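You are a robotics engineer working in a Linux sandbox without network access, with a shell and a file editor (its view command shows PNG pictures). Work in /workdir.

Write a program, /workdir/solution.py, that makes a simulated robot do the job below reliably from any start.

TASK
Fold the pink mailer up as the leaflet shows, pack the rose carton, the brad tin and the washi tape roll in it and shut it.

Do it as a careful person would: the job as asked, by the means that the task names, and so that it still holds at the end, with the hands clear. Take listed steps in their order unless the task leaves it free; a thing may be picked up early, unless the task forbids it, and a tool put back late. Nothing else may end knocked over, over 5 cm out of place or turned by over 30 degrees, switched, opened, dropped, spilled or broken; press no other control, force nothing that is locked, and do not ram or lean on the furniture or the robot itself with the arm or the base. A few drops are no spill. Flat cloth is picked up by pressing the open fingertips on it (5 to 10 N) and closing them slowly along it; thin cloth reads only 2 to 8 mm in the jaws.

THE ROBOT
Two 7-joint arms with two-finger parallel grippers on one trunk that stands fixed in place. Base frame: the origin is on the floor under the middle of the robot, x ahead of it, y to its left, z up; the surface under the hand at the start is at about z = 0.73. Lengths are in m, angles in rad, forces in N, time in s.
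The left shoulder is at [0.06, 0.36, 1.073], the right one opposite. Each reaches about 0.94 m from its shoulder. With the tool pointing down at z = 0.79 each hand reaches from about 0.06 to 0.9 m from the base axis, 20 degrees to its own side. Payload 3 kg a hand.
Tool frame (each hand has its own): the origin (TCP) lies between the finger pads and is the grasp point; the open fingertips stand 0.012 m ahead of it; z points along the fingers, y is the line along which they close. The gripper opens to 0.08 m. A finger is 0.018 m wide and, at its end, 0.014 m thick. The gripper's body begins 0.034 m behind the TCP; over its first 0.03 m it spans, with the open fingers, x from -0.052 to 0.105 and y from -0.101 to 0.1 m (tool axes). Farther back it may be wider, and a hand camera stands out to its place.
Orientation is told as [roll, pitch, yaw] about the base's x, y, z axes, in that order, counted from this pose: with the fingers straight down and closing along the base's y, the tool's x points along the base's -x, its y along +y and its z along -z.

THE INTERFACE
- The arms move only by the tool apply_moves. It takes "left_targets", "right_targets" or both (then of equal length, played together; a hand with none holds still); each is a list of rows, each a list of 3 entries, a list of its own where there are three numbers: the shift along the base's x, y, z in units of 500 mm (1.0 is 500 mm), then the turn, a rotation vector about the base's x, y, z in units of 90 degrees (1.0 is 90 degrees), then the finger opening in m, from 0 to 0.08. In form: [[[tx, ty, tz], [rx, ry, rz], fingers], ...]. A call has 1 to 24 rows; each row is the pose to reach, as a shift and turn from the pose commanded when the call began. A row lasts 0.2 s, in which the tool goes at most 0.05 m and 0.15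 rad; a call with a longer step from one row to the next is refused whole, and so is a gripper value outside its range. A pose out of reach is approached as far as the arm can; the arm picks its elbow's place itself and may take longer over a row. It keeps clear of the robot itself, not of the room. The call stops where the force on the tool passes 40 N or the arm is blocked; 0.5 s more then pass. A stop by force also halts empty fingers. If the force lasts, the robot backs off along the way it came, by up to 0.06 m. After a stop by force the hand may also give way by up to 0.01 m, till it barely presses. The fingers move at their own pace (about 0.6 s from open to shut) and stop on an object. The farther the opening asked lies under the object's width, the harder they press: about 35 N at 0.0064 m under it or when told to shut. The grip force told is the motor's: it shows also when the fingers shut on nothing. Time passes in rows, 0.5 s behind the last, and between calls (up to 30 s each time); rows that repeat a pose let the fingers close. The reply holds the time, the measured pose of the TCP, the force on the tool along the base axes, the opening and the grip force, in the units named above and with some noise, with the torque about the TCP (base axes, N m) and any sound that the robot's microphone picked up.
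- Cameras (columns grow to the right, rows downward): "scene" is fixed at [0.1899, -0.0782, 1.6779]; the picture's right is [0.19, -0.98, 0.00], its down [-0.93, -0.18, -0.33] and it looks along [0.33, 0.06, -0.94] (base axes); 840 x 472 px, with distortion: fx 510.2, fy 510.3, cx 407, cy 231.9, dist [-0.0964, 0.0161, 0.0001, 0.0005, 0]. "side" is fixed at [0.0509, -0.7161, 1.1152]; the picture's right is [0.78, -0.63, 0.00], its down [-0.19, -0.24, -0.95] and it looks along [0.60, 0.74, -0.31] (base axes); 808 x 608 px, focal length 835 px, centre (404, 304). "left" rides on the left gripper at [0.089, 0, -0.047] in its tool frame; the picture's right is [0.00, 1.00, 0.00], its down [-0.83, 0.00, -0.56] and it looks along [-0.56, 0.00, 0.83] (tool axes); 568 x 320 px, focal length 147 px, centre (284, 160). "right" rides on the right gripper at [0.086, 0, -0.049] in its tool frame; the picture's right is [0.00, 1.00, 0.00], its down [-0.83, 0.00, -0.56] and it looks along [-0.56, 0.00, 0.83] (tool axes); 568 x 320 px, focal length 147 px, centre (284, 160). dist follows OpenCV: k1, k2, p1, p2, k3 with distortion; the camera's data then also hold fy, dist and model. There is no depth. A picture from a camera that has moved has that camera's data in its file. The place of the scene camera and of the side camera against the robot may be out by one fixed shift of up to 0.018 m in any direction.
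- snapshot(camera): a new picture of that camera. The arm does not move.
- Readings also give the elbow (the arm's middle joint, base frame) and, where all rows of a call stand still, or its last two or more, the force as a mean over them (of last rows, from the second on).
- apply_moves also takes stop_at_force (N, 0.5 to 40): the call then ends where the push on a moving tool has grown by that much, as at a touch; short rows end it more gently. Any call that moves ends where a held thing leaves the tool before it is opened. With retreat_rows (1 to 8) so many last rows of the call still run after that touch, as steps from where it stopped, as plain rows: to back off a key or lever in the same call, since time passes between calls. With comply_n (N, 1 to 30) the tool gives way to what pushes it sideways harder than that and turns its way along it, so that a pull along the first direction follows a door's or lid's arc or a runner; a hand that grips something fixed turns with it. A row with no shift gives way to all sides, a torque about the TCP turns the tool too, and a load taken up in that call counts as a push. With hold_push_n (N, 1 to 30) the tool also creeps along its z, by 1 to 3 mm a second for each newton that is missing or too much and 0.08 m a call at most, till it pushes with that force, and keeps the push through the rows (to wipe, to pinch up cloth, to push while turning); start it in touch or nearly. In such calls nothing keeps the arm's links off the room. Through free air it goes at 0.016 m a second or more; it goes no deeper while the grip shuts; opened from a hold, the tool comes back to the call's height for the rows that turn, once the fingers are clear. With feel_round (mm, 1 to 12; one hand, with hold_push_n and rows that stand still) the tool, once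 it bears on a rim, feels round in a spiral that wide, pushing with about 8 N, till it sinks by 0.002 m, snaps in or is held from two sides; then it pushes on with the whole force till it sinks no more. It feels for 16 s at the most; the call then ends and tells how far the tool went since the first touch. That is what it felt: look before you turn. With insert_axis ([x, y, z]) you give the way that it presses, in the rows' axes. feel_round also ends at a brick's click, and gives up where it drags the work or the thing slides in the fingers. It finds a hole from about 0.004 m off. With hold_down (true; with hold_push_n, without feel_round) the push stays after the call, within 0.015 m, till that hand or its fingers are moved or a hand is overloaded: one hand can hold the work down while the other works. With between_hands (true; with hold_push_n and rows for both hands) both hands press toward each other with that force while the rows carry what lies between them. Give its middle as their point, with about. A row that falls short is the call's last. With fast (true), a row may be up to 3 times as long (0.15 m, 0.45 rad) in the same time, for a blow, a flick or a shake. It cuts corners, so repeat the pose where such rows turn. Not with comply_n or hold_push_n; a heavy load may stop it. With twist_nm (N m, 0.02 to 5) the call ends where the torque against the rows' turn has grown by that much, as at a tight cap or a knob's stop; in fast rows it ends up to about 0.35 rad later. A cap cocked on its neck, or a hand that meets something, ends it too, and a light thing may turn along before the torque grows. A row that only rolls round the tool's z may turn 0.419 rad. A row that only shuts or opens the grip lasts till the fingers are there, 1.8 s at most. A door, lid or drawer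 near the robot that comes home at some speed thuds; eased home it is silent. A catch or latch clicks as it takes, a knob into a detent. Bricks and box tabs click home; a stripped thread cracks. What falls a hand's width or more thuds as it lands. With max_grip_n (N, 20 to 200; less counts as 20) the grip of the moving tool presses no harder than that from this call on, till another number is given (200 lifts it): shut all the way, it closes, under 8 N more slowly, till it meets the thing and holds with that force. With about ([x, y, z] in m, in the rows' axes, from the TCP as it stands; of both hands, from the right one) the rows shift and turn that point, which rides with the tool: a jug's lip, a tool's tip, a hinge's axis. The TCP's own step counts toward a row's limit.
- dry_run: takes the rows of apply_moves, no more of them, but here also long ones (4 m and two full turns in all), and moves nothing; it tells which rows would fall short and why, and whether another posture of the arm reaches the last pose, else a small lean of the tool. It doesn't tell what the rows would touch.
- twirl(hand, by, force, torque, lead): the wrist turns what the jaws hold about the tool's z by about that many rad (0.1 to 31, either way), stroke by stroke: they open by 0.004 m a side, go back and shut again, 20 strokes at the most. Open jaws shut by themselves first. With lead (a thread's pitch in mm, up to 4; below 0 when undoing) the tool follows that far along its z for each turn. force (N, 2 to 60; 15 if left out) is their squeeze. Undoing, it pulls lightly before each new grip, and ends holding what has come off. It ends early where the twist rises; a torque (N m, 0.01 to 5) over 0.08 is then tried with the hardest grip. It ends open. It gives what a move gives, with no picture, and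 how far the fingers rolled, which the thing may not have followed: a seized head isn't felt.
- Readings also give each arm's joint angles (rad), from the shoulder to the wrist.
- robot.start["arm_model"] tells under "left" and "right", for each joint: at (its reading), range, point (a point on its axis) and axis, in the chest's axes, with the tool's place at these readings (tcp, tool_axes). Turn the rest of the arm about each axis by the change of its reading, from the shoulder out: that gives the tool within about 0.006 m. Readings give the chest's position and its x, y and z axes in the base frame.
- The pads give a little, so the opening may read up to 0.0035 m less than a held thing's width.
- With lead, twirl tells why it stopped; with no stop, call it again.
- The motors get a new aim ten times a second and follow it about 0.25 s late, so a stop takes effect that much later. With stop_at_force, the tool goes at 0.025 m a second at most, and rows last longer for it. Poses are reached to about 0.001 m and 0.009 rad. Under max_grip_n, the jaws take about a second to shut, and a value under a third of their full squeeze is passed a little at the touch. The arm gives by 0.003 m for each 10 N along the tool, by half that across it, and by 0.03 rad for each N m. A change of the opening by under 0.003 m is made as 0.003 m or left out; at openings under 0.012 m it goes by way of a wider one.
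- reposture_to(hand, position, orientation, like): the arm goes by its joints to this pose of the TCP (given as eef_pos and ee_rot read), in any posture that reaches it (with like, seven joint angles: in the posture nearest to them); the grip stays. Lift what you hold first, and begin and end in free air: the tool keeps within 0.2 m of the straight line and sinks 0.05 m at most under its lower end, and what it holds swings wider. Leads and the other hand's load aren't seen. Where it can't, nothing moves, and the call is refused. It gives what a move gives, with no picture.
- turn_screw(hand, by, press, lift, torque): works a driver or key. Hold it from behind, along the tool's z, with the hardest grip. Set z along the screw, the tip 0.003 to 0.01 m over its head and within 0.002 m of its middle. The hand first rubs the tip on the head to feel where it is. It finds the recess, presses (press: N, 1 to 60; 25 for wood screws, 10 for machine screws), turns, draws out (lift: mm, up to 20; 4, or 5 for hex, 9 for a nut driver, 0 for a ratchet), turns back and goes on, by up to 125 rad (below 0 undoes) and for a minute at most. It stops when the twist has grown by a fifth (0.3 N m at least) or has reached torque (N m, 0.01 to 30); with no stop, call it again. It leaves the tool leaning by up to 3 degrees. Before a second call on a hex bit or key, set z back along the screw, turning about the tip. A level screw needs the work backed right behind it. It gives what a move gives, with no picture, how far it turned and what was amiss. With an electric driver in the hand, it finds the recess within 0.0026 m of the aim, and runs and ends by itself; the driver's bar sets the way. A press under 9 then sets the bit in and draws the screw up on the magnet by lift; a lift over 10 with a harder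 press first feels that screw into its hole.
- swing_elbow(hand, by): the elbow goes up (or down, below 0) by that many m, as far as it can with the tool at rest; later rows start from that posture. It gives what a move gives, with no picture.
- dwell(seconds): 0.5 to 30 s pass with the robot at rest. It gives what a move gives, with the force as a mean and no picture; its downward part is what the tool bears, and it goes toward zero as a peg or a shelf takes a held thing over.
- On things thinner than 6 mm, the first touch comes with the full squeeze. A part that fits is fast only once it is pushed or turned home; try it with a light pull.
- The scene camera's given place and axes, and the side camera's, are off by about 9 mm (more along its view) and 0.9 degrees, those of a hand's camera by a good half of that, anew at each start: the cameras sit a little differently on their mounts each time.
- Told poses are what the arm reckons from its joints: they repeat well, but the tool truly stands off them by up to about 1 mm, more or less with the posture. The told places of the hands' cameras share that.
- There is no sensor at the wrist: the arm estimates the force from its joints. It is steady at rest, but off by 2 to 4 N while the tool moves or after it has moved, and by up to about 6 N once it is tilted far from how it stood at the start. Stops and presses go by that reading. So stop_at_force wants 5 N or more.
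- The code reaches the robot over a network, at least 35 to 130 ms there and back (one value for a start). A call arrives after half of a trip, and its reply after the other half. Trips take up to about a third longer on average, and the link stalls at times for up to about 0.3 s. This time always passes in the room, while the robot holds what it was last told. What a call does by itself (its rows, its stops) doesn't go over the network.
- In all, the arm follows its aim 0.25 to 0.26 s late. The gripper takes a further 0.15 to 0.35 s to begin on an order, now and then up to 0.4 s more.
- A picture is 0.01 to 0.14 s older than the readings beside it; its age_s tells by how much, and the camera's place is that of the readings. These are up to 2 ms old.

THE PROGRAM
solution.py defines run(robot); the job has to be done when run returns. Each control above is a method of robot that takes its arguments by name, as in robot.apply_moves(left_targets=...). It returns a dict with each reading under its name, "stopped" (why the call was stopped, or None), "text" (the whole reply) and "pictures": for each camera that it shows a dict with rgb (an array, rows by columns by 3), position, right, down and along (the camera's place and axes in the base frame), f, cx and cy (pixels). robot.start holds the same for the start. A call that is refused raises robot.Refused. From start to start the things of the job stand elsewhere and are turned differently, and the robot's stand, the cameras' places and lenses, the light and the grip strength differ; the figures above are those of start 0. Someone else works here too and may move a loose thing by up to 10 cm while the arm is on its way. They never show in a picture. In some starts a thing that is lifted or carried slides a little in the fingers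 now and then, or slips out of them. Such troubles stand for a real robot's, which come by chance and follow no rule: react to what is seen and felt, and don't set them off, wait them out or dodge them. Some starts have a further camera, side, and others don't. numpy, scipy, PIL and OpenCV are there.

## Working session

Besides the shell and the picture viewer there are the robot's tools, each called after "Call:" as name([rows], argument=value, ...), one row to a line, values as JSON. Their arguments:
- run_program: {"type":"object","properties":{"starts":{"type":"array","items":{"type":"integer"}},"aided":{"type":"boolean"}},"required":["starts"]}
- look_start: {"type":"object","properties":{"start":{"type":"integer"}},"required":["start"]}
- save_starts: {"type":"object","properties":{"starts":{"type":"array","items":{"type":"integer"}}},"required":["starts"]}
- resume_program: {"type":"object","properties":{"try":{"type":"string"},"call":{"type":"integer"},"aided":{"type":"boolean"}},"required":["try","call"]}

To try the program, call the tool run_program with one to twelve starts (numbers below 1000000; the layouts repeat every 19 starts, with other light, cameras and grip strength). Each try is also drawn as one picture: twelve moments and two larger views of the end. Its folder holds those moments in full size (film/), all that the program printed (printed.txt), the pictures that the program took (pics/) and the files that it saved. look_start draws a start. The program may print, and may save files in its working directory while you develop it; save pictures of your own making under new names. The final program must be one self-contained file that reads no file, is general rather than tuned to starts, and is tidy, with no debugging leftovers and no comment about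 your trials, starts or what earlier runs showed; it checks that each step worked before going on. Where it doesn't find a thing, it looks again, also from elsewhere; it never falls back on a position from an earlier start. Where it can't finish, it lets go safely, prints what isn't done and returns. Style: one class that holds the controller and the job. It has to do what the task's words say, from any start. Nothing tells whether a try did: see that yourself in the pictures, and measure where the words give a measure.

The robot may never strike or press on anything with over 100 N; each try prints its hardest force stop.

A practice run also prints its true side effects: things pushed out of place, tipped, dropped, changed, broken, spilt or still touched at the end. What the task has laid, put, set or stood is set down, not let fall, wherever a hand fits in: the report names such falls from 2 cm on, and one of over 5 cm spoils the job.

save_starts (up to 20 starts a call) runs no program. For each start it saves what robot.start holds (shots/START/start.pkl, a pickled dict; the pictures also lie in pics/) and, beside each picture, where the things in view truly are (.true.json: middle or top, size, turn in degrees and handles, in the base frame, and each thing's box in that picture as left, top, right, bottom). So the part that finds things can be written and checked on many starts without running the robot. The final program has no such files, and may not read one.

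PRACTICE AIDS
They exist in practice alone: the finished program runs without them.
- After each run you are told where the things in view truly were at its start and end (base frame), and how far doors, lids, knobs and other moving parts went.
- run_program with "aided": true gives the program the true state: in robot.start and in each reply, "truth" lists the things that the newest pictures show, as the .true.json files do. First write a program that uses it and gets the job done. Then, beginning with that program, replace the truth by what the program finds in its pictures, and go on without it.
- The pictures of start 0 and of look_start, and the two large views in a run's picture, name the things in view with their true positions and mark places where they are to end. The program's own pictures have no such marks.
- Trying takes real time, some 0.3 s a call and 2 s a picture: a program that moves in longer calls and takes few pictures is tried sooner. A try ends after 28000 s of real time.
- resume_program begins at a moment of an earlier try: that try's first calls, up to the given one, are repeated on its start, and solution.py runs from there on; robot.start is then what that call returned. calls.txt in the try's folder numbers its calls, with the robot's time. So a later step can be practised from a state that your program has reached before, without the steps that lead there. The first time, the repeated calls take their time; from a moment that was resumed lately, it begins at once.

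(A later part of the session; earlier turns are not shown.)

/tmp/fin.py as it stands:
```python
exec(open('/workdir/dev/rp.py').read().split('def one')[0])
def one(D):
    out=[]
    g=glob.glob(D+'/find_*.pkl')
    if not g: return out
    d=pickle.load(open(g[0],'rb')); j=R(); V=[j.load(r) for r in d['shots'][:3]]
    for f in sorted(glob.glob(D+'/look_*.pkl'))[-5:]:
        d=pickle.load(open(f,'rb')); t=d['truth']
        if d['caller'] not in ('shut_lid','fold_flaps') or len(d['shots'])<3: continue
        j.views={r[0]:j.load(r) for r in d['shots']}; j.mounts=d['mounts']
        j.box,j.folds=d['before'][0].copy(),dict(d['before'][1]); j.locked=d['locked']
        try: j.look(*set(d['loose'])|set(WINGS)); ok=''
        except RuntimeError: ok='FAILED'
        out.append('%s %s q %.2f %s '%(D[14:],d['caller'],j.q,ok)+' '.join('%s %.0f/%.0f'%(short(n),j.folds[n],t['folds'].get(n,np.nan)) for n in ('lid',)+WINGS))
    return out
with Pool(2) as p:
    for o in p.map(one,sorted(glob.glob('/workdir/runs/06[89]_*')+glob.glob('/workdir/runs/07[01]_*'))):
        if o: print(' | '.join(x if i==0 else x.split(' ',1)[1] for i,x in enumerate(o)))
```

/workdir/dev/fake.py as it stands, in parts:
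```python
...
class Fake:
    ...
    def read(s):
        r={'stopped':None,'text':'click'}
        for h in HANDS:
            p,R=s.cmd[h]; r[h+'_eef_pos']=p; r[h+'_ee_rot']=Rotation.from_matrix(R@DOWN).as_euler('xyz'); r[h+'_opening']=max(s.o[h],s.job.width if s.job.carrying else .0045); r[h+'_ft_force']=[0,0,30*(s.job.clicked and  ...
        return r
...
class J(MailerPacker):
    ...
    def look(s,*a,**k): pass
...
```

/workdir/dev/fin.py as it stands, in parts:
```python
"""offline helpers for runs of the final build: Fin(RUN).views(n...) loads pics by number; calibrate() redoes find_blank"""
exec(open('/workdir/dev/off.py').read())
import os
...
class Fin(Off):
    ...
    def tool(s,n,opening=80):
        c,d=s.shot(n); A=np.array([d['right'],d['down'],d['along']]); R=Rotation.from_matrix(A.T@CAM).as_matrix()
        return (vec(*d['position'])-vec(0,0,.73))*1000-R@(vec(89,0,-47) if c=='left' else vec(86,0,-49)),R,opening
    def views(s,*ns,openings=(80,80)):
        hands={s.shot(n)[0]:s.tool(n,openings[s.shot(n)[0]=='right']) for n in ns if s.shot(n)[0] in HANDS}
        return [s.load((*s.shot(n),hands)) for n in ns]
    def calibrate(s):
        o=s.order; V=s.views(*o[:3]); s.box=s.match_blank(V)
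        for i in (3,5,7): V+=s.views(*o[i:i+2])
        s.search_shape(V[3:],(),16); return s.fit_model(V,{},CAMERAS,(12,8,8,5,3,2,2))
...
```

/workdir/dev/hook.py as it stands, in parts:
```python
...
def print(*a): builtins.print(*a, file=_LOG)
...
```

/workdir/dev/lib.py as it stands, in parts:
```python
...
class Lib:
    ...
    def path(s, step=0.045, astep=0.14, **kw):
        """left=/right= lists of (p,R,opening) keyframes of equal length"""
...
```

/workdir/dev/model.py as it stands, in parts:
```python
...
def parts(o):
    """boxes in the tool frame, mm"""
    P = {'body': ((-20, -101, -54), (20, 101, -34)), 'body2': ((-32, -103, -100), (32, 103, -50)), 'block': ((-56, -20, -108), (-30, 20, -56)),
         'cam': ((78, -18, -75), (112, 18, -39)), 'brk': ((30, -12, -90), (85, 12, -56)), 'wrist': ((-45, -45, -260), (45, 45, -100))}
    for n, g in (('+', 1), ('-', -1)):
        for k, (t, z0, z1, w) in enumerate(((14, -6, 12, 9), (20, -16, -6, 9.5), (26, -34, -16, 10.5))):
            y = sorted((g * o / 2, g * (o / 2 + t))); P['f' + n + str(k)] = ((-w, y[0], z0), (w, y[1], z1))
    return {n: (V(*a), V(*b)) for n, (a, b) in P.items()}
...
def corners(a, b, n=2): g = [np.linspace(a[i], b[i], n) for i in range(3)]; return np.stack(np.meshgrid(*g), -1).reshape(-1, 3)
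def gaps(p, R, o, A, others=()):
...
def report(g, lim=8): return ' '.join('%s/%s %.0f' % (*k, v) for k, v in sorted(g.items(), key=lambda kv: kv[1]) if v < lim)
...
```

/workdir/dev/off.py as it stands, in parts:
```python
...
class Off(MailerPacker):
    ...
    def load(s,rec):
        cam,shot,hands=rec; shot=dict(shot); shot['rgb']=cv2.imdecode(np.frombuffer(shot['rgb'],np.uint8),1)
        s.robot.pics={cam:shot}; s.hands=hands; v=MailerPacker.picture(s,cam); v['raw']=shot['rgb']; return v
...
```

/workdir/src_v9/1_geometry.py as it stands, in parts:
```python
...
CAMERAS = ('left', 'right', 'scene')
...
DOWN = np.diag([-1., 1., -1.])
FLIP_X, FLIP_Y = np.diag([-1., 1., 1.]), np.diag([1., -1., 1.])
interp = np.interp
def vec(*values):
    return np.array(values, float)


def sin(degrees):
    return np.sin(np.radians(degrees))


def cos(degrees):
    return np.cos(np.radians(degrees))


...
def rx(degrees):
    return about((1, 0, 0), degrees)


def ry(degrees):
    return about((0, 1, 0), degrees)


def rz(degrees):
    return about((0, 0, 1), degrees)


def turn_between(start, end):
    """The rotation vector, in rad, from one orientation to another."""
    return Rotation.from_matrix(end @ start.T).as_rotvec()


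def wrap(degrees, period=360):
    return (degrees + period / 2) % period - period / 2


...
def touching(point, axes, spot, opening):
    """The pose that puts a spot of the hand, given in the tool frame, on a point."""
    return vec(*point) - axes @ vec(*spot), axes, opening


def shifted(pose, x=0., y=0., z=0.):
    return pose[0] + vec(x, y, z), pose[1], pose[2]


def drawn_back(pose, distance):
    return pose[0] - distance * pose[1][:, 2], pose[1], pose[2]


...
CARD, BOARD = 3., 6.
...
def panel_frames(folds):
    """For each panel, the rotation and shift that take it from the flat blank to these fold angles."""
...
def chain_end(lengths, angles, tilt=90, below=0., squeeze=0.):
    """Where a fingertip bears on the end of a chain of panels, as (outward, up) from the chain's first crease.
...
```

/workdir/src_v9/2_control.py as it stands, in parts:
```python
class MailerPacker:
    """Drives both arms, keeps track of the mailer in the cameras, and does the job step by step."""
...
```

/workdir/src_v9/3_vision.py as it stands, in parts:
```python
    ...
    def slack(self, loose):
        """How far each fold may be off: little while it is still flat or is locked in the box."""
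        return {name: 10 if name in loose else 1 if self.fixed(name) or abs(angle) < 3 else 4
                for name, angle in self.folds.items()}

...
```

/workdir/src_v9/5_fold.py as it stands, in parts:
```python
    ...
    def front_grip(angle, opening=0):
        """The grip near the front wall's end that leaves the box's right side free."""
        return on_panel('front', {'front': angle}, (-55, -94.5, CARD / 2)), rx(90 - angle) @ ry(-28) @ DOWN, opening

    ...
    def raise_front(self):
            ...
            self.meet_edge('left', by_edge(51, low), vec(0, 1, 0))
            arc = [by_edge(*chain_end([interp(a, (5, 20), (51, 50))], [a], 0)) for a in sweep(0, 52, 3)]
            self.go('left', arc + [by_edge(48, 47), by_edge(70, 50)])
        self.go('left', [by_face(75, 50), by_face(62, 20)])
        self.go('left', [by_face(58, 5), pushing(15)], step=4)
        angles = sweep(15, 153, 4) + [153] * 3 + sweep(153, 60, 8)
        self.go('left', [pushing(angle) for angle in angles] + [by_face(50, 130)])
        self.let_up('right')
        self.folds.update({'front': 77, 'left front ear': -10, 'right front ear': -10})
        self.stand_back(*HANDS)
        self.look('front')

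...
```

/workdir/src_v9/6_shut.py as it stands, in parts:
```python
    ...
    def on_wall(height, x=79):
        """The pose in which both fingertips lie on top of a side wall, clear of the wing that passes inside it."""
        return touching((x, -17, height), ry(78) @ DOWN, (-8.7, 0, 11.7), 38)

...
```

View /tmp/w.png

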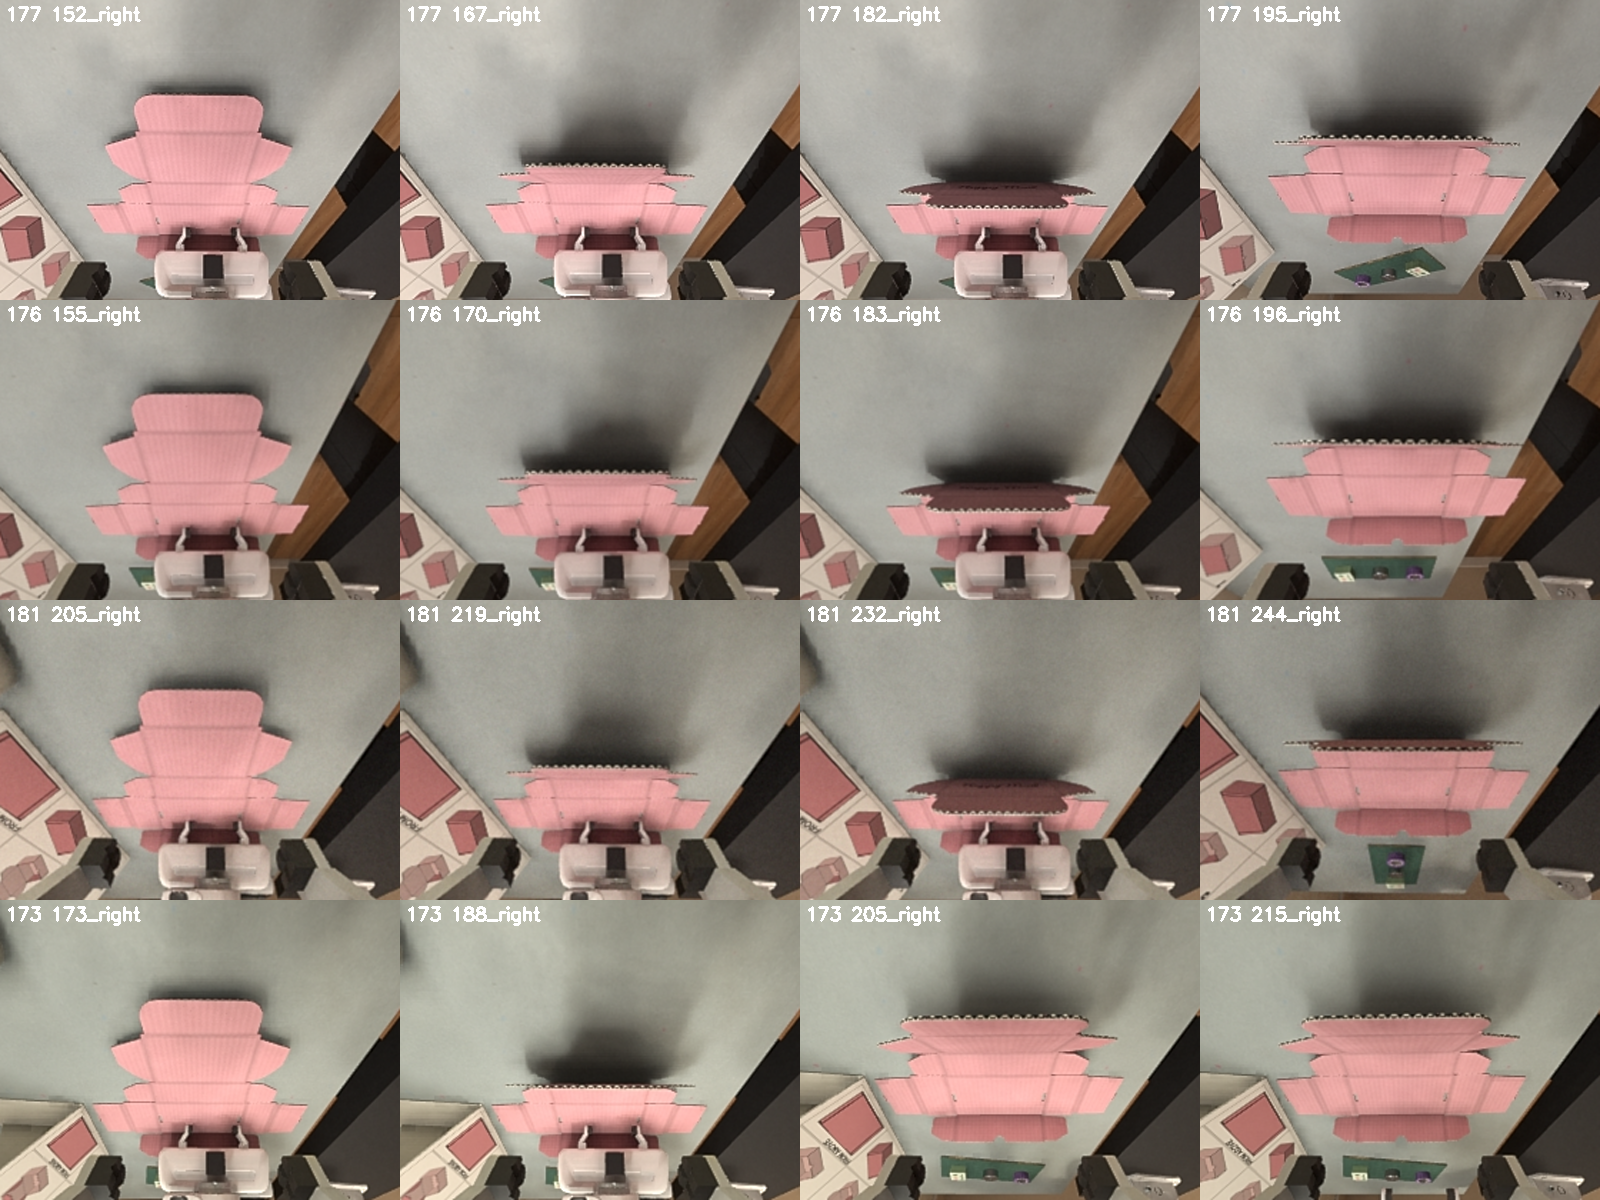

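```bash
cd /workdir; cat dev/off.py | head -40; for r in 070 071 072 073 077 078; do for d in runs/${r}_*; do echo -n "${d#runs/}: "; python3 - $d <<'E'
import sys,glob,pickle
for f in sorted(glob.glob(sys.argv[1]+'/look_*.pkl')):
    L=pickle.load(open(f,'rb'))
    if L['caller']=='measure':
        t=L['truth']['folds']; e=L['after'][1]
        print('['+' '.join('%s/%.0f'%('%.0f'%t[k] if k in t else '?',e[k]) for k in ('back','lid','tuck'))+']',end=' ')
print()
E
done; done 2>&1 | cut -c1-200
```

```text
"""offline helpers: load the program's code, replay saved pictures"""
import sys, glob, pickle, json, time, numpy as np
SRC=''.join(open(f).read() for f in sorted(glob.glob('/workdir/src/[1-7]*.py')))
exec(compile(SRC,'SOL','exec'))
np.set_printoptions(precision=1,suppress=True,linewidth=220)
ST=pickle.load(open('/workdir/shots/0/start.pkl','rb'))
class Stub:
    class Refused(Exception): pass
    def __init__(s,start=ST): s.start=start
    def snapshot(s,camera): return {'pictures':{camera:s.pics[camera]}}
class Off(MailerPacker):
    def __init__(s,start=ST): super().__init__(Stub(start)); s.hands=None
    def measured(s,h): return s.hands[h] if getattr(s,'hands',None) else super().measured(h)
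    def load(s,rec):
        cam,shot,hands=rec; shot=dict(shot); shot['rgb']=cv2.imdecode(np.frombuffer(shot['rgb'],np.uint8),1)
        s.robot.pics={cam:shot}; s.hands=hands; v=MailerPacker.picture(s,cam); v['raw']=shot['rgb']; return v
def draw(j,view,scale=2,box=None,folds=None,reach=3):
    im=cv2.resize(np.clip(view.get('raw',view['rgb']),0,255).astype(np.uint8)[...,::-1],None,fx=scale,fy=scale,interpolation=cv2.INTER_CUBIC)
    m=cv2.resize(view['open'],None,fx=scale,fy=scale)<.5; im[m]=(im[m]*.6+[60,30,0]).astype(np.uint8)
    P=j.placed_panels(j.box if box is None else box,j.folds if folds is None else folds); rim=j.match_rim(view,P,reach)
    if rim:
        for p,f,ok,w in zip(rim['pixel'],rim['found'],rim['matched'],rim['weight']):
            good=ok and np.linalg.norm(p-f)<1.2
            cv2.circle(im,tuple((((p+.5)*scale-.5)*4).astype(int)),4,(0,160,0) if good else (0,0,255) if not ok else (255,0,0),-1,cv2.LINE_AA,2)
    return im
070_start38: [-0/0 ?/13 ?/0] [30/31 ?/18 1/1] 
070_start40: [-0/-0 ?/13 ?/1] [30/31 ?/18 1/1] 
070_start42: [-0/-0 ?/9 ?/0] [28/29 ?/17 1/1] 
070_start46: [-0/-0 ?/13 ?/0] [30/31 ?/18 1/0] 
070_start47: [-0/-0 ?/13 ?/0] [29/30 ?/19 1/0] 
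070_start49: [-0/0 ?/12 ?/0] [30/30 ?/19 1/1] 
070_start50: [-0/0 ?/11 ?/0] [29/29 ?/19 1/0] 
070_start53: [-0/0 ?/13 ?/0] [30/31 ?/18 1/1] 
070_start55: [28/30 ?/16 1/0] 
070_start56: [-0/1 ?/12 ?/0] [8/9 ?/41 1/1] [9/11 58/57 1/1] 
070_start58: [-0/0 ?/8 ?/-0] [28/29 ?/17 1/1] 
070_start64: [-0/-0 ?/13 ?/0] [30/32 ?/17 1/0] 
071_start100: [-0/-0 ?/13 ?/0] [29/30 ?/18 1/0] 
071_start101: [-0/0 ?/11 ?/0] [29/29 ?/18 1/1] 
071_start102: [-0/0 ?/12 ?/-0] [30/30 ?/18 1/0] 
071_start103: [0/-0 ?/13 ?/1] [30/31 ?/17 1/1] 
071_start105: [-0/-0 ?/12 ?/0] [29/31 ?/16 1/0] 
071_start108: [-0/-0 ?/13 ?/1] [29/33 ?/14 1/1] 
071_start109: [26/27 ?/17 1/1] 
071_start111: [-0/-1 ?/14 ?/0] [31/32 ?/17 1/-0] 
071_start112: [-0/0 ?/13 ?/-0] [29/32 ?/16 1/-0] 
071_start115: [5/19 ?/26 1/0] 
071_start116: [0/0 ?/12 ?/0] [30/31 ?/17 1/1] 
071_start117: [-0/-1 ?/14 ?/0] [29/31 ?/18 1/0] 
072_start120: [-0/0 ?/8 ?/0] [28/28 ?/17 1/0] 
072_start123: [-0/-0 ?/13 ?/0] [29/30 ?/18 1/1] 
072_start124: [-0/0 ?/12 ?/1] [29/30 ?/17 1/1] 
072_start127: [-0/0 ?/12 ?/0] [29/29 ?/19 1/0] 
072_start128: [-0/-0 ?/13 ?/1] [30/32 ?/16 1/1] 
072_start129: [-0/0 ?/12 ?/0] [27/28 ?/20 1/1] 
072_start131: [-0/-0 ?/13 ?/1] [30/31 ?/17 1/1] 
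072_start133: [-0/-0 ?/13 ?/0] [29/30 ?/18 1/1] 
072_start134: [-0/0 ?/8 ?/-0] [27/27 ?/18 1/0] 
072_start135: [-0/-1 ?/13 ?/0] [29/30 ?/18 1/0] 
072_start136: [-0/0 ?/12 ?/0] [29/29 ?/18 1/1] 
072_start137: [-0/-0 ?/13 ?/1] [29/29 ?/19 1/1] 
073_start121: [-0/0 ?/12 ?/0] [29/31 ?/16 1/0] 
073_start122: [-0/-0 ?/13 ?/1] [30/30 ?/17 1/1] 
073_start125: [-0/0 ?/12 ?/0] [29/30 ?/17 1/1] 
073_start126: [3/4 ?/37 1/0] [4/6 52/50 1/1] 
073_start130: [-0/-0 ?/9 ?/-0] [27/28 ?/18 1/0] 
073_start132: [-0/-0 ?/13 ?/0] [30/31 ?/17 1/0] 
073_start136: [-0/-0 ?/12 ?/0] [30/31 ?/16 1/1] 
073_start137: [-0/-0 ?/9 ?/0] [28/28 ?/18 1/1] 
073_start138: [0/1 ?/12 ?/0] [30/31 ?/16 1/1] 
073_start139: [-0/0 ?/10 ?/-0] [28/29 ?/19 1/-0] 
073_start143: [-0/0 ?/12 ?/0] [28/29 ?/18 1/0] 
073_start156: [28/27 ?/19 1/0] 
077_start160: [28/29 ?/16 1/1] 
077_start161: [26/27 ?/19 1/0] 
077_start162: [-0/0 ?/8 ?/-0] [5/19 ?/29 1/0] 
077_start163: [-0/-0 ?/11 ?/0] [28/30 ?/17 1/1] 
077_start164: [-0/0 ?/10 ?/0] [29/30 ?/17 1/0] 
077_start165: [-0/1 ?/11 ?/-0] [25/27 ?/20 1/0] 
077_start166: [-0/-0 ?/12 ?/-0] [30/30 ?/18 1/-0] 
077_start167: [0/-0 ?/13 ?/0] [30/31 ?/17 1/0] 
077_start168: [-0/-0 ?/9 ?/-0] [28/28 ?/18 1/0] 
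077_start169: [-0/-0 ?/9 ?/0] [28/29 ?/17 1/1] 
077_start170: [-0/0 ?/12 ?/0] [29/31 ?/16 1/0] 
077_start171: [-0/-0 ?/13 ?/0] [30/31 ?/17 1/0] 
078_start100: [-0/-0 ?/9 ?/0] [28/29 ?/17 1/0] 
078_start109: [-0/1 ?/12 ?/0] [28/29 ?/18 1/1] 
078_start112: [-0/0 ?/10 ?/-0] [28/30 ?/24 1/0] 
078_start116: [-0/0 ?/8 ?/-0] [27/28 ?/17 1/1] 
078_start117: [-0/-0 ?/8 ?/0] [28/29 ?/15 1/1] 
078_start136: [-0/-0 ?/12 ?/0] [28/29 ?/18 1/1] 
078_start160: [-0/-0 ?/9 ?/-0] [27/28 ?/18 1/0] 
078_start161: [0/-0 ?/13 ?/0] [30/31 ?/17 1/1] 
078_start162: [-0/0 ?/12 ?/0] [28/29 ?/18 1/0] 
078_start164: [-0/0 ?/12 ?/1] [29/30 ?/18 1/1] 
078_start166: [-0/-0 ?/13 ?/0] [29/29 ?/19 1/1] 
078_start167: [-0/0 ?/8 ?/1] [27/28 ?/17 1/1] 
```

```bash
cd /workdir; cat > /tmp/r1.py <<'E'
exec(open('/workdir/dev/fin.py').read())
from concurrent.futures import ProcessPoolExecutor
def one(s):
    F=Fin('079_start%d'%s); q=F.calibrate(); o=F.order; out=['%d q%.2f'%(s,q)]
    sc=[n for n in o if 'scene' in F.pics[n]][1:]
    # looks in which the left hand is the pin of raise_back
    seen=0
    for n in sc[:22]:
        i=o.index(n); l,r=o[i-2],o[i-1]
        pl,Rl,_=F.tool(l); pr,Rr,_=F.tool(r)
        if pl[2]<25 and Rl[2,2]<-.9 and abs(abs(Rl[0,1])-1)<.1 and pr[2]>150:
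            # box from the pin
            yaw=np.degrees(np.arctan2(Rl[1,1],Rl[0,1])); yaw=-180+wrap(yaw,180)
            hold = touching((25, -27, CARD), rx(17) @ rz(90) @ DOWN, (8, 0, 11.5), 80)
            b=pl-rz(yaw)@hold[0]; F.box=vec(b[0],b[1],yaw)
            F.folds={k:0. for k in F.folds}; F.folds.update({'front':77,'left front ear':-10,'right front ear':-10})
            F.folds.update(dict(lid=12) if not seen else dict(back=31,lid=18)); F.now={v['camera']:v for v in F.views(l,r,n)}
            b0=F.box.copy()
            try: F.look(*(('lid',) if not seen else ('back','lid')))
            except RuntimeError: out.append('FAIL')
            out.append('[%d q%.2f b%.0f l%.0f t%.0f d%s]'%(r,F.q,F.folds['back'],F.folds['lid'],F.folds['tuck'],(F.box-b0).round(1))); seen+=1
    return ' '.join(out)
with ProcessPoolExecutor(6) as ex:
    for r in ex.map(one,range(172,184)): print(r)
E
python3 /tmp/r1.py 2>&1 | tail -14
```

```text
172 q0.97 [150 q0.75 b1 l12 t0 d[ 0.7  2.7 -0.2]] [165 q0.67 b30 l18 t0 d[ 0.6  2.8 -0.2]]
173 q0.96 [173 q0.91 b0 l8 t0 d[0.7 3.3 0.2]] [188 q0.79 b6 l38 t0 d[0.5 3.5 0.1]] [234 q0.79 b11 l51 t-0 d[0.7 3.1 0. ]]
174 q0.96 [150 q0.84 b0 l13 t0 d[1.  3.  0.2]] [165 q0.76 b31 l17 t0 d[1.5 2.7 0.2]]
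175 q0.95 [131 q0.87 b-0 l13 t0 d[-0.1  2.4 -0.2]] [146 q0.79 b30 l18 t0 d[-0.1  2.1 -0.3]]
176 q0.96 [155 q0.84 b0 l9 t0 d[0.3 2.5 0.1]] [170 q0.88 b4 l37 t0 d[0.4 2.2 0.1]] [183 q0.74 b3 l50 t0 d[0.4 2.8 0.1]]
177 q0.97 [152 q0.82 b-0 l8 t-0 d[-0.9  1.4 -0.1]] [167 q0.78 b1 l38 t0 d[-0.9  1.5 -0.1]] [182 q0.77 b34 l-1 t-0 d[-1.3  0.7 -0.4]]
178 q0.97 [150 q0.93 b1 l8 t0 d[-0.3  2.2 -0.2]] [163 q0.81 b11 l38 t1 d[-0.2  2.5 -0.2]] [176 q0.90 b11 l53 t0 d[-0.1  2.5 -0.2]]
179 q0.96 [155 q0.92 b-0 l13 t0 d[1.2 2.2 0.1]] [170 q0.88 b30 l18 t0 d[1.2 2.2 0.1]]
180 q0.97 [158 q0.92 b0 l13 t0 d[0.5 2.5 0.3]] [173 q0.85 b31 l16 t0 d[0.6 2.6 0.3]]
181 q0.96 [205 q0.74 b0 l8 t0 d[0.1 2.5 0.1]] [219 q0.72 b3 l38 t0 d[-0.   2.3  0.1]] [232 q0.66 b6 l50 t0 d[0.1 2.7 0.1]]
182 q0.96 [145 q0.74 b0 l13 t0 d[0.1 1.7 0.1]] [160 q0.83 b32 l18 t-0 d[-0.1  0.5 -0.1]]
183 q0.95 [168 q0.90 b0 l9 t0 d[-0.1  2.5  0. ]] [183 q0.87 b28 l17 t0 d[0.1 2.5 0.1]]
```

```bash
cd /workdir; cat > /tmp/g1.py <<'E'
exec(open('/workdir/dev/off.py').read())
sys.path.insert(0,'/workdir/dev'); import model
def by_wing(back, lid, opening=0, taut=0):
    axes, shift = panel_frames({'back': back, 'lid': lid})['lid']
    return axes @ vec(-93, 170 + taut, CARD / 2) + shift, axes @ rz(35) @ rx(90) @ rz(180), opening
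def low(p):
    return min(((model.corners(a,b)@p[1].T+p[0])[:,2].min(),n) for n,(a,b) in model.parts(p[2]).items())
for back in (0,4,11,19,28):
    print('back',back,' '.join('%d: w%.0f %.0f%s'%(l,by_wing(back,l)[0][2],*low(by_wing(back,l,80))) for l in (18,21,30,40,45,50,55,60,70)))
hold = touching((25, -27, CARD), rx(17) @ rz(90) @ DOWN, (8, 0, 11.5), 80)
for true,est,g in (((29,18),(29,18),21),((4,38),(4,38),55),((4,38),(4,38),50),((1,38),(1,38),58),((5,38),(19,29),32),((5,38),(19,29),36),((4,50),(4,50),55),((4,30),(4,30),55)):
    A=dict(back=true[0],lid=true[1],front=77)
    P=[shifted(drawn_back(by_wing(est[0], g + 5, 80), 90), z=20),drawn_back(by_wing(est[0], g + 2, 80), 50), by_wing(est[0], g, 80)]
    G={}
    for a,b in zip(P,P[1:]):
        for t in np.linspace(0,1,6):
            p=a[0]+t*(b[0]-a[0]); R=Rotation.from_rotvec(t*turn_between(a[1],b[1])).as_matrix()@a[1]
            for k,v in model.gaps(p,R,80,A,[hold]).items(): G[k]=min(G.get(k,99),v)
    print(true,est,g,model.report(G,25))
E
python3 /tmp/g1.py
```

```text
back 0 18: w22 -69body 21: w25 -63body 30: w34 -45body 40: w44 -23body 45: w48 -12body 50: w52 -1body 55: w55 11body 60: w58 18f+0 70: w63 27cam
back 4 18: w30 -58body 21: w33 -52body 30: w42 -33body 40: w51 -11body 45: w55 1body 50: w58 12body 55: w61 21f+0 60: w64 27f+0 70: w68 32cam
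back 11 18: w43 -37body 21: w46 -31body 30: w55 -11body 40: w63 12body 45: w66 23body 50: w69 30f+0 55: w72 35cam 60: w74 37cam 70: w76 42cam
back 19 18: w58 -13body 21: w61 -6body 30: w68 14body 40: w75 34f+0 45: w78 41f+0 50: w80 43cam 55: w82 46cam 60: w83 48cam 70: w84 52cam
back 28 18: w74 15body 21: w76 22body 30: w82 41f+0 40: w87 50cam 45: w89 53cam 50: w91 55cam 55: w91 57cam 60: w92 59cam 70: w91 57cam
(29, 18) (29, 18) 21 body/wingL 11 block/tuck 15 body/lid 23 body2/tuck 25
(4, 38) (4, 38) 55 f+/wingL 12 body/wingL 13 f+/lid 20 f+/table 21 body/table 23 cam/table 24 body/lid 24
(4, 38) (4, 38) 50 body/wingL 12 body/table 12 f+/table 14 body2/table 16 block/tuck 18 f+/wingL 19 cam/table 22 body/lid 24 body2/tuck 25
(1, 38) (1, 38) 58 f+/wingL 8 body/wingL 14 f+/lid 17 f+/table 18 body/table 21 cam/table 22 body2/table 25
(5, 38) (19, 29) 32 f+/wingL 15 body/wingL 18 body/table 19 f+/lid 20 block/tuck 21 body2/table 22 f+/table 24
(5, 38) (19, 29) 36 f+/wingL 10 f+/lid 15 body/wingL 19 f+/tuck 24
(4, 50) (4, 50) 55 body/wingL 11 block/tuck 15 f+/table 21 body/lid 23 body/table 23 cam/table 24 body2/tuck 25
(4, 30) (4, 30) 55 f+/wingL 0 f+/lid 11 body/wingL 17 f+/table 21 f+/tuck 23 body/table 23 cam/table 24
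```

```bash
cd /workdir; cat > /tmp/r2.py <<'E'
exec(open('/workdir/dev/fin.py').read())
from concurrent.futures import ProcessPoolExecutor
H=((31,18),(4,38),(17,28))
def tryall(F,box,folds,out,noise=((0,0,0),)):
    for d in noise:
        o=[]
        for b,l in H:
            F.box=box+d; F.folds={**folds,'back':b,'lid':l}
            try: F.look('back','lid')
            except RuntimeError: o.append('FAIL')
            o.append('%.2f b%.0f l%.0f'%(F.q,F.folds['back'],F.folds['lid']))
        out.append('   '+' | '.join(o))
def fin(a):
    s,r=a; F=Fin('079_start%d'%s); F.calibrate(); o=F.order; i=o.index(r); l,n=o[i-1],o[i+1]; pl,Rl,_=F.tool(l)
    yaw=-180+wrap(np.degrees(np.arctan2(Rl[1,1],Rl[0,1])),180)
    hold = touching((25, -27, CARD), rx(17) @ rz(90) @ DOWN, (8, 0, 11.5), 80); b=pl-rz(yaw)@hold[0]
    folds={k:0. for k in F.folds}; folds.update({'front':77,'left front ear':-10,'right front ear':-10}); F.now={v['camera']:v for v in F.views(l,r,n)}
    out=[str(a)]; tryall(F,vec(b[0],b[1],yaw),folds,out,((0,0,0),(0,2.5,0),(0,5,0))); return '\n'.join(out)
class A(Off):
    def picture(s,c): return s.now[c]
    def fit_model(s,*a,**k): s.q=super().fit_model(*a,**k); return s.q
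def aid(d):
    out=[]
    for f in sorted(glob.glob('/workdir/runs/%s/look_*.pkl'%d)):
        L=pickle.load(open(f,'rb'))
        if L['caller']=='measure' and 'back' in L['loose']:
            F=A(); F.mounts=L['mounts']; fd=pickle.load(open(glob.glob('/workdir/runs/%s/find_*.pkl'%d)[0],'rb'))
            for rec in fd['shots'][:3]: F.load(rec)
            F.now={rec[0]:F.load(rec) for rec in L['shots']}
            out.append('%s true back %.0f'%(d,L['truth']['folds']['back'])); tryall(F,L['before'][0],L['before'][1],out)
    return '\n'.join(out)
with ProcessPoolExecutor(8) as ex:
    for r in ex.map(fin,[(173,188),(176,170),(177,167),(178,163),(181,219),(172,165),(183,183)]): print(r)
    for r in ex.map(aid,['070_start56','071_start115','073_start126','077_start162','078_start112','077_start165','078_start100','078_start117']): print(r)
E
python3 /tmp/r2.py 2>&1 | tail -70
```

```text
(173, 188)
   0.79 b6 l38 | 0.78 b6 l38 | 0.78 b6 l38
   0.79 b6 l38 | 0.79 b6 l38 | 0.79 b6 l38
   0.82 b62 l-38 | 0.79 b6 l38 | 0.79 b6 l38
(176, 170)
   0.88 b4 l37 | 0.89 b3 l37 | 0.88 b4 l37
   0.74 b26 l6 | 0.89 b3 l37 | 0.74 b26 l6
   0.89 b4 l37 | 0.89 b4 l37 | 0.89 b4 l37
(177, 167)
   0.78 b1 l38 | 0.79 b0 l38 | 0.78 b1 l38
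   0.81 b0 l38 | 0.81 b0 l38 | 0.81 b0 l38
   0.78 b0 l38 | 0.78 b0 l38 | 0.78 b0 l38
(178, 163)
   0.81 b11 l38 | 0.80 b10 l38 | 0.80 b11 l38
   0.80 b11 l38 | 0.81 b10 l38 | 0.80 b11 l38
   0.81 b11 l38 | 0.81 b11 l38 | 0.81 b11 l38
(181, 219)
   0.72 b3 l38 | 0.74 b3 l39 | 0.72 b3 l38
   0.74 b3 l38 | 0.68 b2 l39 | 0.75 b3 l39
   0.66 b62 l-41 | 0.75 b3 l39 | 0.66 b62 l-41
(172, 165)
   0.67 b30 l18 | 0.66 b30 l18 | 0.66 b30 l18
   0.67 b30 l18 | 0.67 b30 l18 | 0.67 b30 l18
   0.67 b30 l18 | 0.67 b30 l18 | 0.67 b30 l18
(183, 183)
   0.87 b28 l17 | 0.86 b28 l18 | 0.86 b28 l18
   0.87 b28 l18 | 0.87 b28 l18 | 0.87 b28 l18
   0.87 b28 l17 | 0.87 b28 l18 | 0.87 b28 l18
070_start56 true back 8
   0.87 b9 l41 | 0.87 b9 l42 | 0.87 b9 l42
070_start56 true back 9
   0.85 b11 l57 | 0.85 b11 l57 | 0.85 b11 l57
071_start115 true back 5
   0.61 b19 l26 | 0.61 b19 l26 | 0.61 b19 l26
073_start126 true back 3
   0.86 b4 l37 | 0.87 b3 l38 | 0.88 b3 l38
073_start126 true back 4
   0.85 b6 l50 | 0.85 b6 l50 | 0.85 b6 l50
077_start162 true back 5
   0.66 b26 l21 | 0.66 b26 l21 | 0.66 b26 l21
078_start112 true back 28
   0.84 b30 l24 | 0.85 b30 l24 | 0.85 b30 l24
077_start165 true back 25
   0.56 b27 l20 | 0.56 b27 l20 | 0.56 b27 l20
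078_start100 true back 28
   0.80 b29 l17 | 0.80 b29 l17 | 0.80 b29 l17
078_start117 true back 28
   0.87 b29 l15 | 0.88 b29 l16 | 0.88 b29 l16
```

```bash
cd /workdir; python3 - <<'E'
s=open('/tmp/r2.py').read()
s=s.replace("""            try: F.look('back','lid')
            except RuntimeError: o.append('FAIL')
""","""            F.fit_model([F.now[c] for c in CAMERAS],F.slack(('back','lid')))
""").replace("((0,0,0),(0,2.5,0),(0,5,0))","((0,2.5,0),(0,5,0))")
open('/tmp/r3.py','w').write(s)
E
python3 /tmp/r3.py 2>&1 | tail -70
```

```text
(173, 188)
   0.79 b6 l37 | 0.78 b6 l38 | 0.79 b6 l38
   0.79 b6 l37 | 0.76 b6 l38 | 0.79 b6 l37
(176, 170)
   0.90 b4 l36 | 0.88 b3 l37 | 0.90 b3 l37
   0.91 b4 l36 | 0.89 b3 l37 | 0.89 b3 l37
(177, 167)
   0.65 b35 l15 | 0.80 b0 l38 | 0.80 b0 l38
   0.64 b35 l15 | 0.81 b0 l38 | 0.81 b0 l38
(178, 163)
   0.50 b11 l38 | 0.81 b10 l38 | 0.80 b11 l38
   0.49 b11 l38 | 0.81 b10 l38 | 0.80 b11 l38
(181, 219)
   0.49 b35 l12 | 0.75 b3 l39 | 0.71 b2 l38
   0.51 b35 l12 | 0.75 b3 l39 | 0.72 b2 l38
(172, 165)
   0.67 b30 l18 | 0.67 b30 l18 | 0.67 b30 l18
   0.67 b30 l18 | 0.67 b30 l18 | 0.68 b30 l18
(183, 183)
   0.87 b28 l17 | 0.88 b27 l18 | 0.88 b28 l18
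   0.87 b28 l17 | 0.87 b27 l18 | 0.86 b28 l18
070_start56 true back 8
   0.88 b9 l41 | 0.87 b9 l42 | 0.87 b9 l42
070_start56 true back 9
   0.84 b11 l56 | 0.84 b11 l57 | 0.84 b11 l57
071_start115 true back 5
   0.60 b20 l26 | 0.61 b19 l27 | 0.60 b19 l26
073_start126 true back 3
   0.85 b4 l37 | 0.88 b3 l38 | 0.85 b3 l37
073_start126 true back 4
   0.84 b6 l49 | 0.84 b6 l50 | 0.84 b6 l50
077_start162 true back 5
   0.58 b18 l30 | 0.66 b5 l39 | 0.66 b5 l39
078_start112 true back 28
   0.84 b30 l24 | 0.78 b30 l38 | 0.81 b30 l30
077_start165 true back 25
   0.56 b27 l20 | 0.56 b26 l21 | 0.56 b26 l20
078_start100 true back 28
   0.80 b29 l17 | 0.80 b28 l17 | 0.80 b28 l17
078_start117 true back 28
   0.88 b29 l15 | 0.87 b29 l16 | 0.87 b29 l16
```

```bash
cd /workdir; cat > /tmp/g2.py <<'E'
exec(open('/workdir/dev/off.py').read())
sys.path.insert(0,'/workdir/dev'); import model
def gap(A,B):
    best=(999,)
    for a,b,t in ((A,B,0),(B,A,1)):
        PB=model.parts(b[2])
        for n1,(a1,b1) in model.parts(a[2]).items():
            W=model.corners(a1,b1,11)@a[1].T+a[0]; Q=(W-b[0])@b[1]
            for n2,(a2,b2) in PB.items():
                d=model.sdf(Q,a2,b2); i=d.argmin()
                if d[i]<best[0]: best=(d[i],(n1,n2)[::1-2*t],W[i].round(),((W[i]-A[0])@A[1]).round(),((W[i]-B[0])@B[1]).round())
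    return '%.0f %s at %s A%s B%s'%best
def mirror(p): return FLIP_X@p[0],FLIP_X@p[1]@FLIP_Y,p[2]
if __name__=='__main__':
    def bearing(axes, normal, half, reach):
        facing = np.clip(4 * normal @ axes, -1, 1)
        return 9 * facing[0], half + reach * facing[1], 12
    def at_back(angle, gap=0, back=79):
        wall = interp(angle, (-20, 20, 90, 160), (back, 87, 86, 84))
        frame, shift = panel_frames({'back': wall, 'right back ear': angle})['right back ear']
        spot = vec(interp(angle, (0, 60), (116, 114)), interp(angle, (45, 110), (77.5, 70)), -gap)
        opening = interp(angle, (15, 45, 90), (60, 36, 24))
        axes = (ry(interp(angle, (45, 110), (0, 12))) @ rz(interp(angle, (15, 75, 135), (0, -75, -85)))
                @ ry(interp(angle, (0, 30, 75, 110, 150), (30, 28, 12, 10, 16))) @ rz(180) @ DOWN)
        return touching(frame @ spot + shift, axes, bearing(axes, frame[:, 2], -opening / 2 - 7, 7), opening)
    H=MailerPacker.front_grip(88,3)
    for a in range(-20,171,10): print(a,gap(H,at_back(a)))
    def straddling(x, z, tilt, opening, reach=0):
        return touching((x, -15, z), ry(tilt) @ rz(90) @ DOWN, (0, opening / 2 + reach, 12), opening)
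    def tucking(heading):
        clearing = np.degrees(np.arccos(np.clip((54 * cos(270 - heading) + 1.5 * sin(270 - heading) - 51.6) / 6.8, -1, 1)))
        top = min(interp(heading, (180, 228), (66, 98)), clearing)
        out, up = chain_end((53, 6.8, 39), (90, top, heading - 90 - top))
        tilt = interp(heading, (180, 215, 248), (36, 18, 0))
        return straddling(83.2 + out, up, tilt, (1.5 - out) / cos(tilt))
    for h in (200,220,230,240,244,248,252,256,262,270): print(h,gap(H,tucking(h)))
    on_lid=MailerPacker.on_lid
    def astride(lid, opening, slant, along=68):
        return on_lid(lid, touching((-45, along, -1.5), rx(90 + slant), (0, -opening / 2, 12), opening))
    def wedging(lid, tuck):
        span = vec(31.6 + 29 * cos(tuck) + 1.5 * sin(tuck), 29 * sin(tuck) - 1.5 * cos(tuck) + 1.5)
        return astride(lid, np.hypot(*span), -np.degrees(np.arctan2(*span)))
    W=mirror(MailerPacker.on_wall(54))
    for n,p in (('a',astride(46,0,-92,70)),('a',astride(46,58,-92)),('a',astride(46,60,-82)),('w',wedging(46,36)),('w',wedging(50,76)),('w',wedging(54,114)),('w',wedging(62,114)),('w',wedging(70,108)),('a',astride(71,44,-44)),('a',astride(72,50,-56)),('a',astride(74,50,-72)),('a',astride(75,50,-84))): print(n,gap(W,p))
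E
python3 /tmp/g2.py
```

```text
-20 136 ('block', 'block') at [-32. -36. 121.] A[-56.  20. -56.] B[-167.   76.    1.]
-10 139 ('block', 'block') at [-32. -36. 121.] A[-56.  20. -56.] B[-172.   69.    3.]
0 142 ('block', 'block') at [-32. -36. 121.] A[-56.  20. -56.] B[-177.   62.    5.]
10 142 ('block', 'block') at [106.  -1. 111.] A[-173.   54.   18.] B[-56.  20. -56.]
20 135 ('block', 'block') at [ 99.  -5. 111.] A[-167.   51.   16.] B[-56.  20. -56.]
30 112 ('block', 'body2') at [ 77. -86.  95.] A[-141.  -31.   16.] B[-32. 103. -50.]
40 80 ('block', 'body2') at [ 45. -74.  96.] A[-113.  -19.    1.] B[-32. 103. -50.]
50 54 ('block', 'body2') at [-32. -60. 120.] A[-56.  -4. -56.] B[-72. 140. -58.]
60 33 ('block', 'body2') at [  0. -37. 115.] A[-82.  18. -36.] B[-32. 103. -65.]
70 26 ('block', 'body2') at [-32. -36. 121.] A[-56.  20. -56.] B[-15. 129. -71.]
80 23 ('block', 'body2') at [-32. -36. 121.] A[-56.  20. -56.] B[  3. 126. -72.]
90 20 ('block', 'body2') at [-32. -36. 121.] A[-56.  20. -56.] B[  4. 123. -70.]
100 16 ('block', 'body2') at [-32. -36. 121.] A[-56.  20. -56.] B[  7. 119. -69.]
110 12 ('block', 'body2') at [-32. -36. 121.] A[-56.  20. -56.] B[ 14. 115. -68.]
120 6 ('block', 'body2') at [-32. -36. 121.] A[-56.  20. -56.] B[ 18. 109. -71.]
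130 0 ('block', 'body2') at [-32. -36. 121.] A[-56.  20. -56.] B[ 23. 103. -75.]
140 -4 ('block', 'body2') at [-32. -36. 121.] A[-56.  20. -56.] B[ 26.  99. -78.]
150 -4 ('block', 'body2') at [-34. -36. 125.] A[-56.  20. -61.] B[ 27.  99. -85.]
160 -1 ('block', 'body2') at [-37. -36. 130.] A[-56.  20. -66.] B[ 31. 100. -92.]
170 -5 ('body2', 'body2') at [-50.   7. 106.] A[-32.  62. -50.] B[  2.  98. -57.]
200 23 ('block', 'body') at [-32. -36. 121.] A[-56.  20. -56.] B[ 21. 123. -27.]
220 16 ('block', 'body2') at [-17. -47. 117.] A[-68.   9. -45.] B[ 32. 103. -55.]
230 12 ('block', 'body2') at [-32. -48. 120.] A[-56.   8. -56.] B[ 33. 115. -68.]
240 6 ('block', 'body2') at [-32. -44. 121.] A[-56.  12. -56.] B[ 29. 109. -81.]
244 4 ('block', 'body2') at [-32. -44. 121.] A[-56.  12. -56.] B[ 29. 107. -86.]
248 1 ('block', 'body2') at [-32. -44. 121.] A[-56.  12. -56.] B[ 29. 104. -91.]
252 3 ('block', 'body2') at [-32. -44. 121.] A[-56.  12. -56.] B[ 29. 106. -90.]
256 4 ('block', 'body2') at [-32. -44. 121.] A[-56.  12. -56.] B[ 29. 107. -90.]
262 6 ('block', 'body2') at [-32. -44. 121.] A[-56.  12. -56.] B[ 29. 109. -90.]
270 9 ('block', 'body2') at [-32. -44. 121.] A[-56.  12. -56.] B[ 29. 112. -91.]
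a 28 ('cam', 'body2') at [-103.    1.  183.] A[112. -18. -39.] B[-58.  57. -42.]
a 17 ('cam', 'block') at [-101.   18.  185.] A[115. -35. -37.] B[-56.  20. -56.]
a 5 ('cam', 'block') at [-103.    1.  183.] A[112. -18. -39.] B[-58.  19. -51.]
w 2 ('cam', 'block') at [-103.    1.  183.] A[112. -18. -39.] B[-58.   9. -58.]
w 2 ('cam', 'block') at [-103.   -3.  183.] A[112. -14. -39.] B[-58. -17. -71.]
w 2 ('cam', 'block') at [-103.  -31.  183.] A[112.  14. -39.] B[-58. -17. -80.]
w 9 ('cam', 'block') at [-101.  -38.  155.] A[ 85.  21. -31.] B[-56. -20. -61.]
w 18 ('cam', 'block') at [-111.  -35.  149.] A[ 78.  18. -39.] B[-66. -36. -60.]
a 17 ('cam', 'wrist') at [-90. -43. 188.] A[120.  26. -27.] B[ -45.  -45. -100.]
a 10 ('cam', 'block') at [-101.  -41.  156.] A[ 86.  24. -31.] B[-56. -20. -72.]
a 2 ('cam', 'block') at [-103.  -24.  183.] A[112.   7. -39.] B[-58. -18. -96.]
a 2 ('cam', 'block') at [-103.   -3.  183.] A[112. -14. -39.] B[-58. -19. -98.]
```

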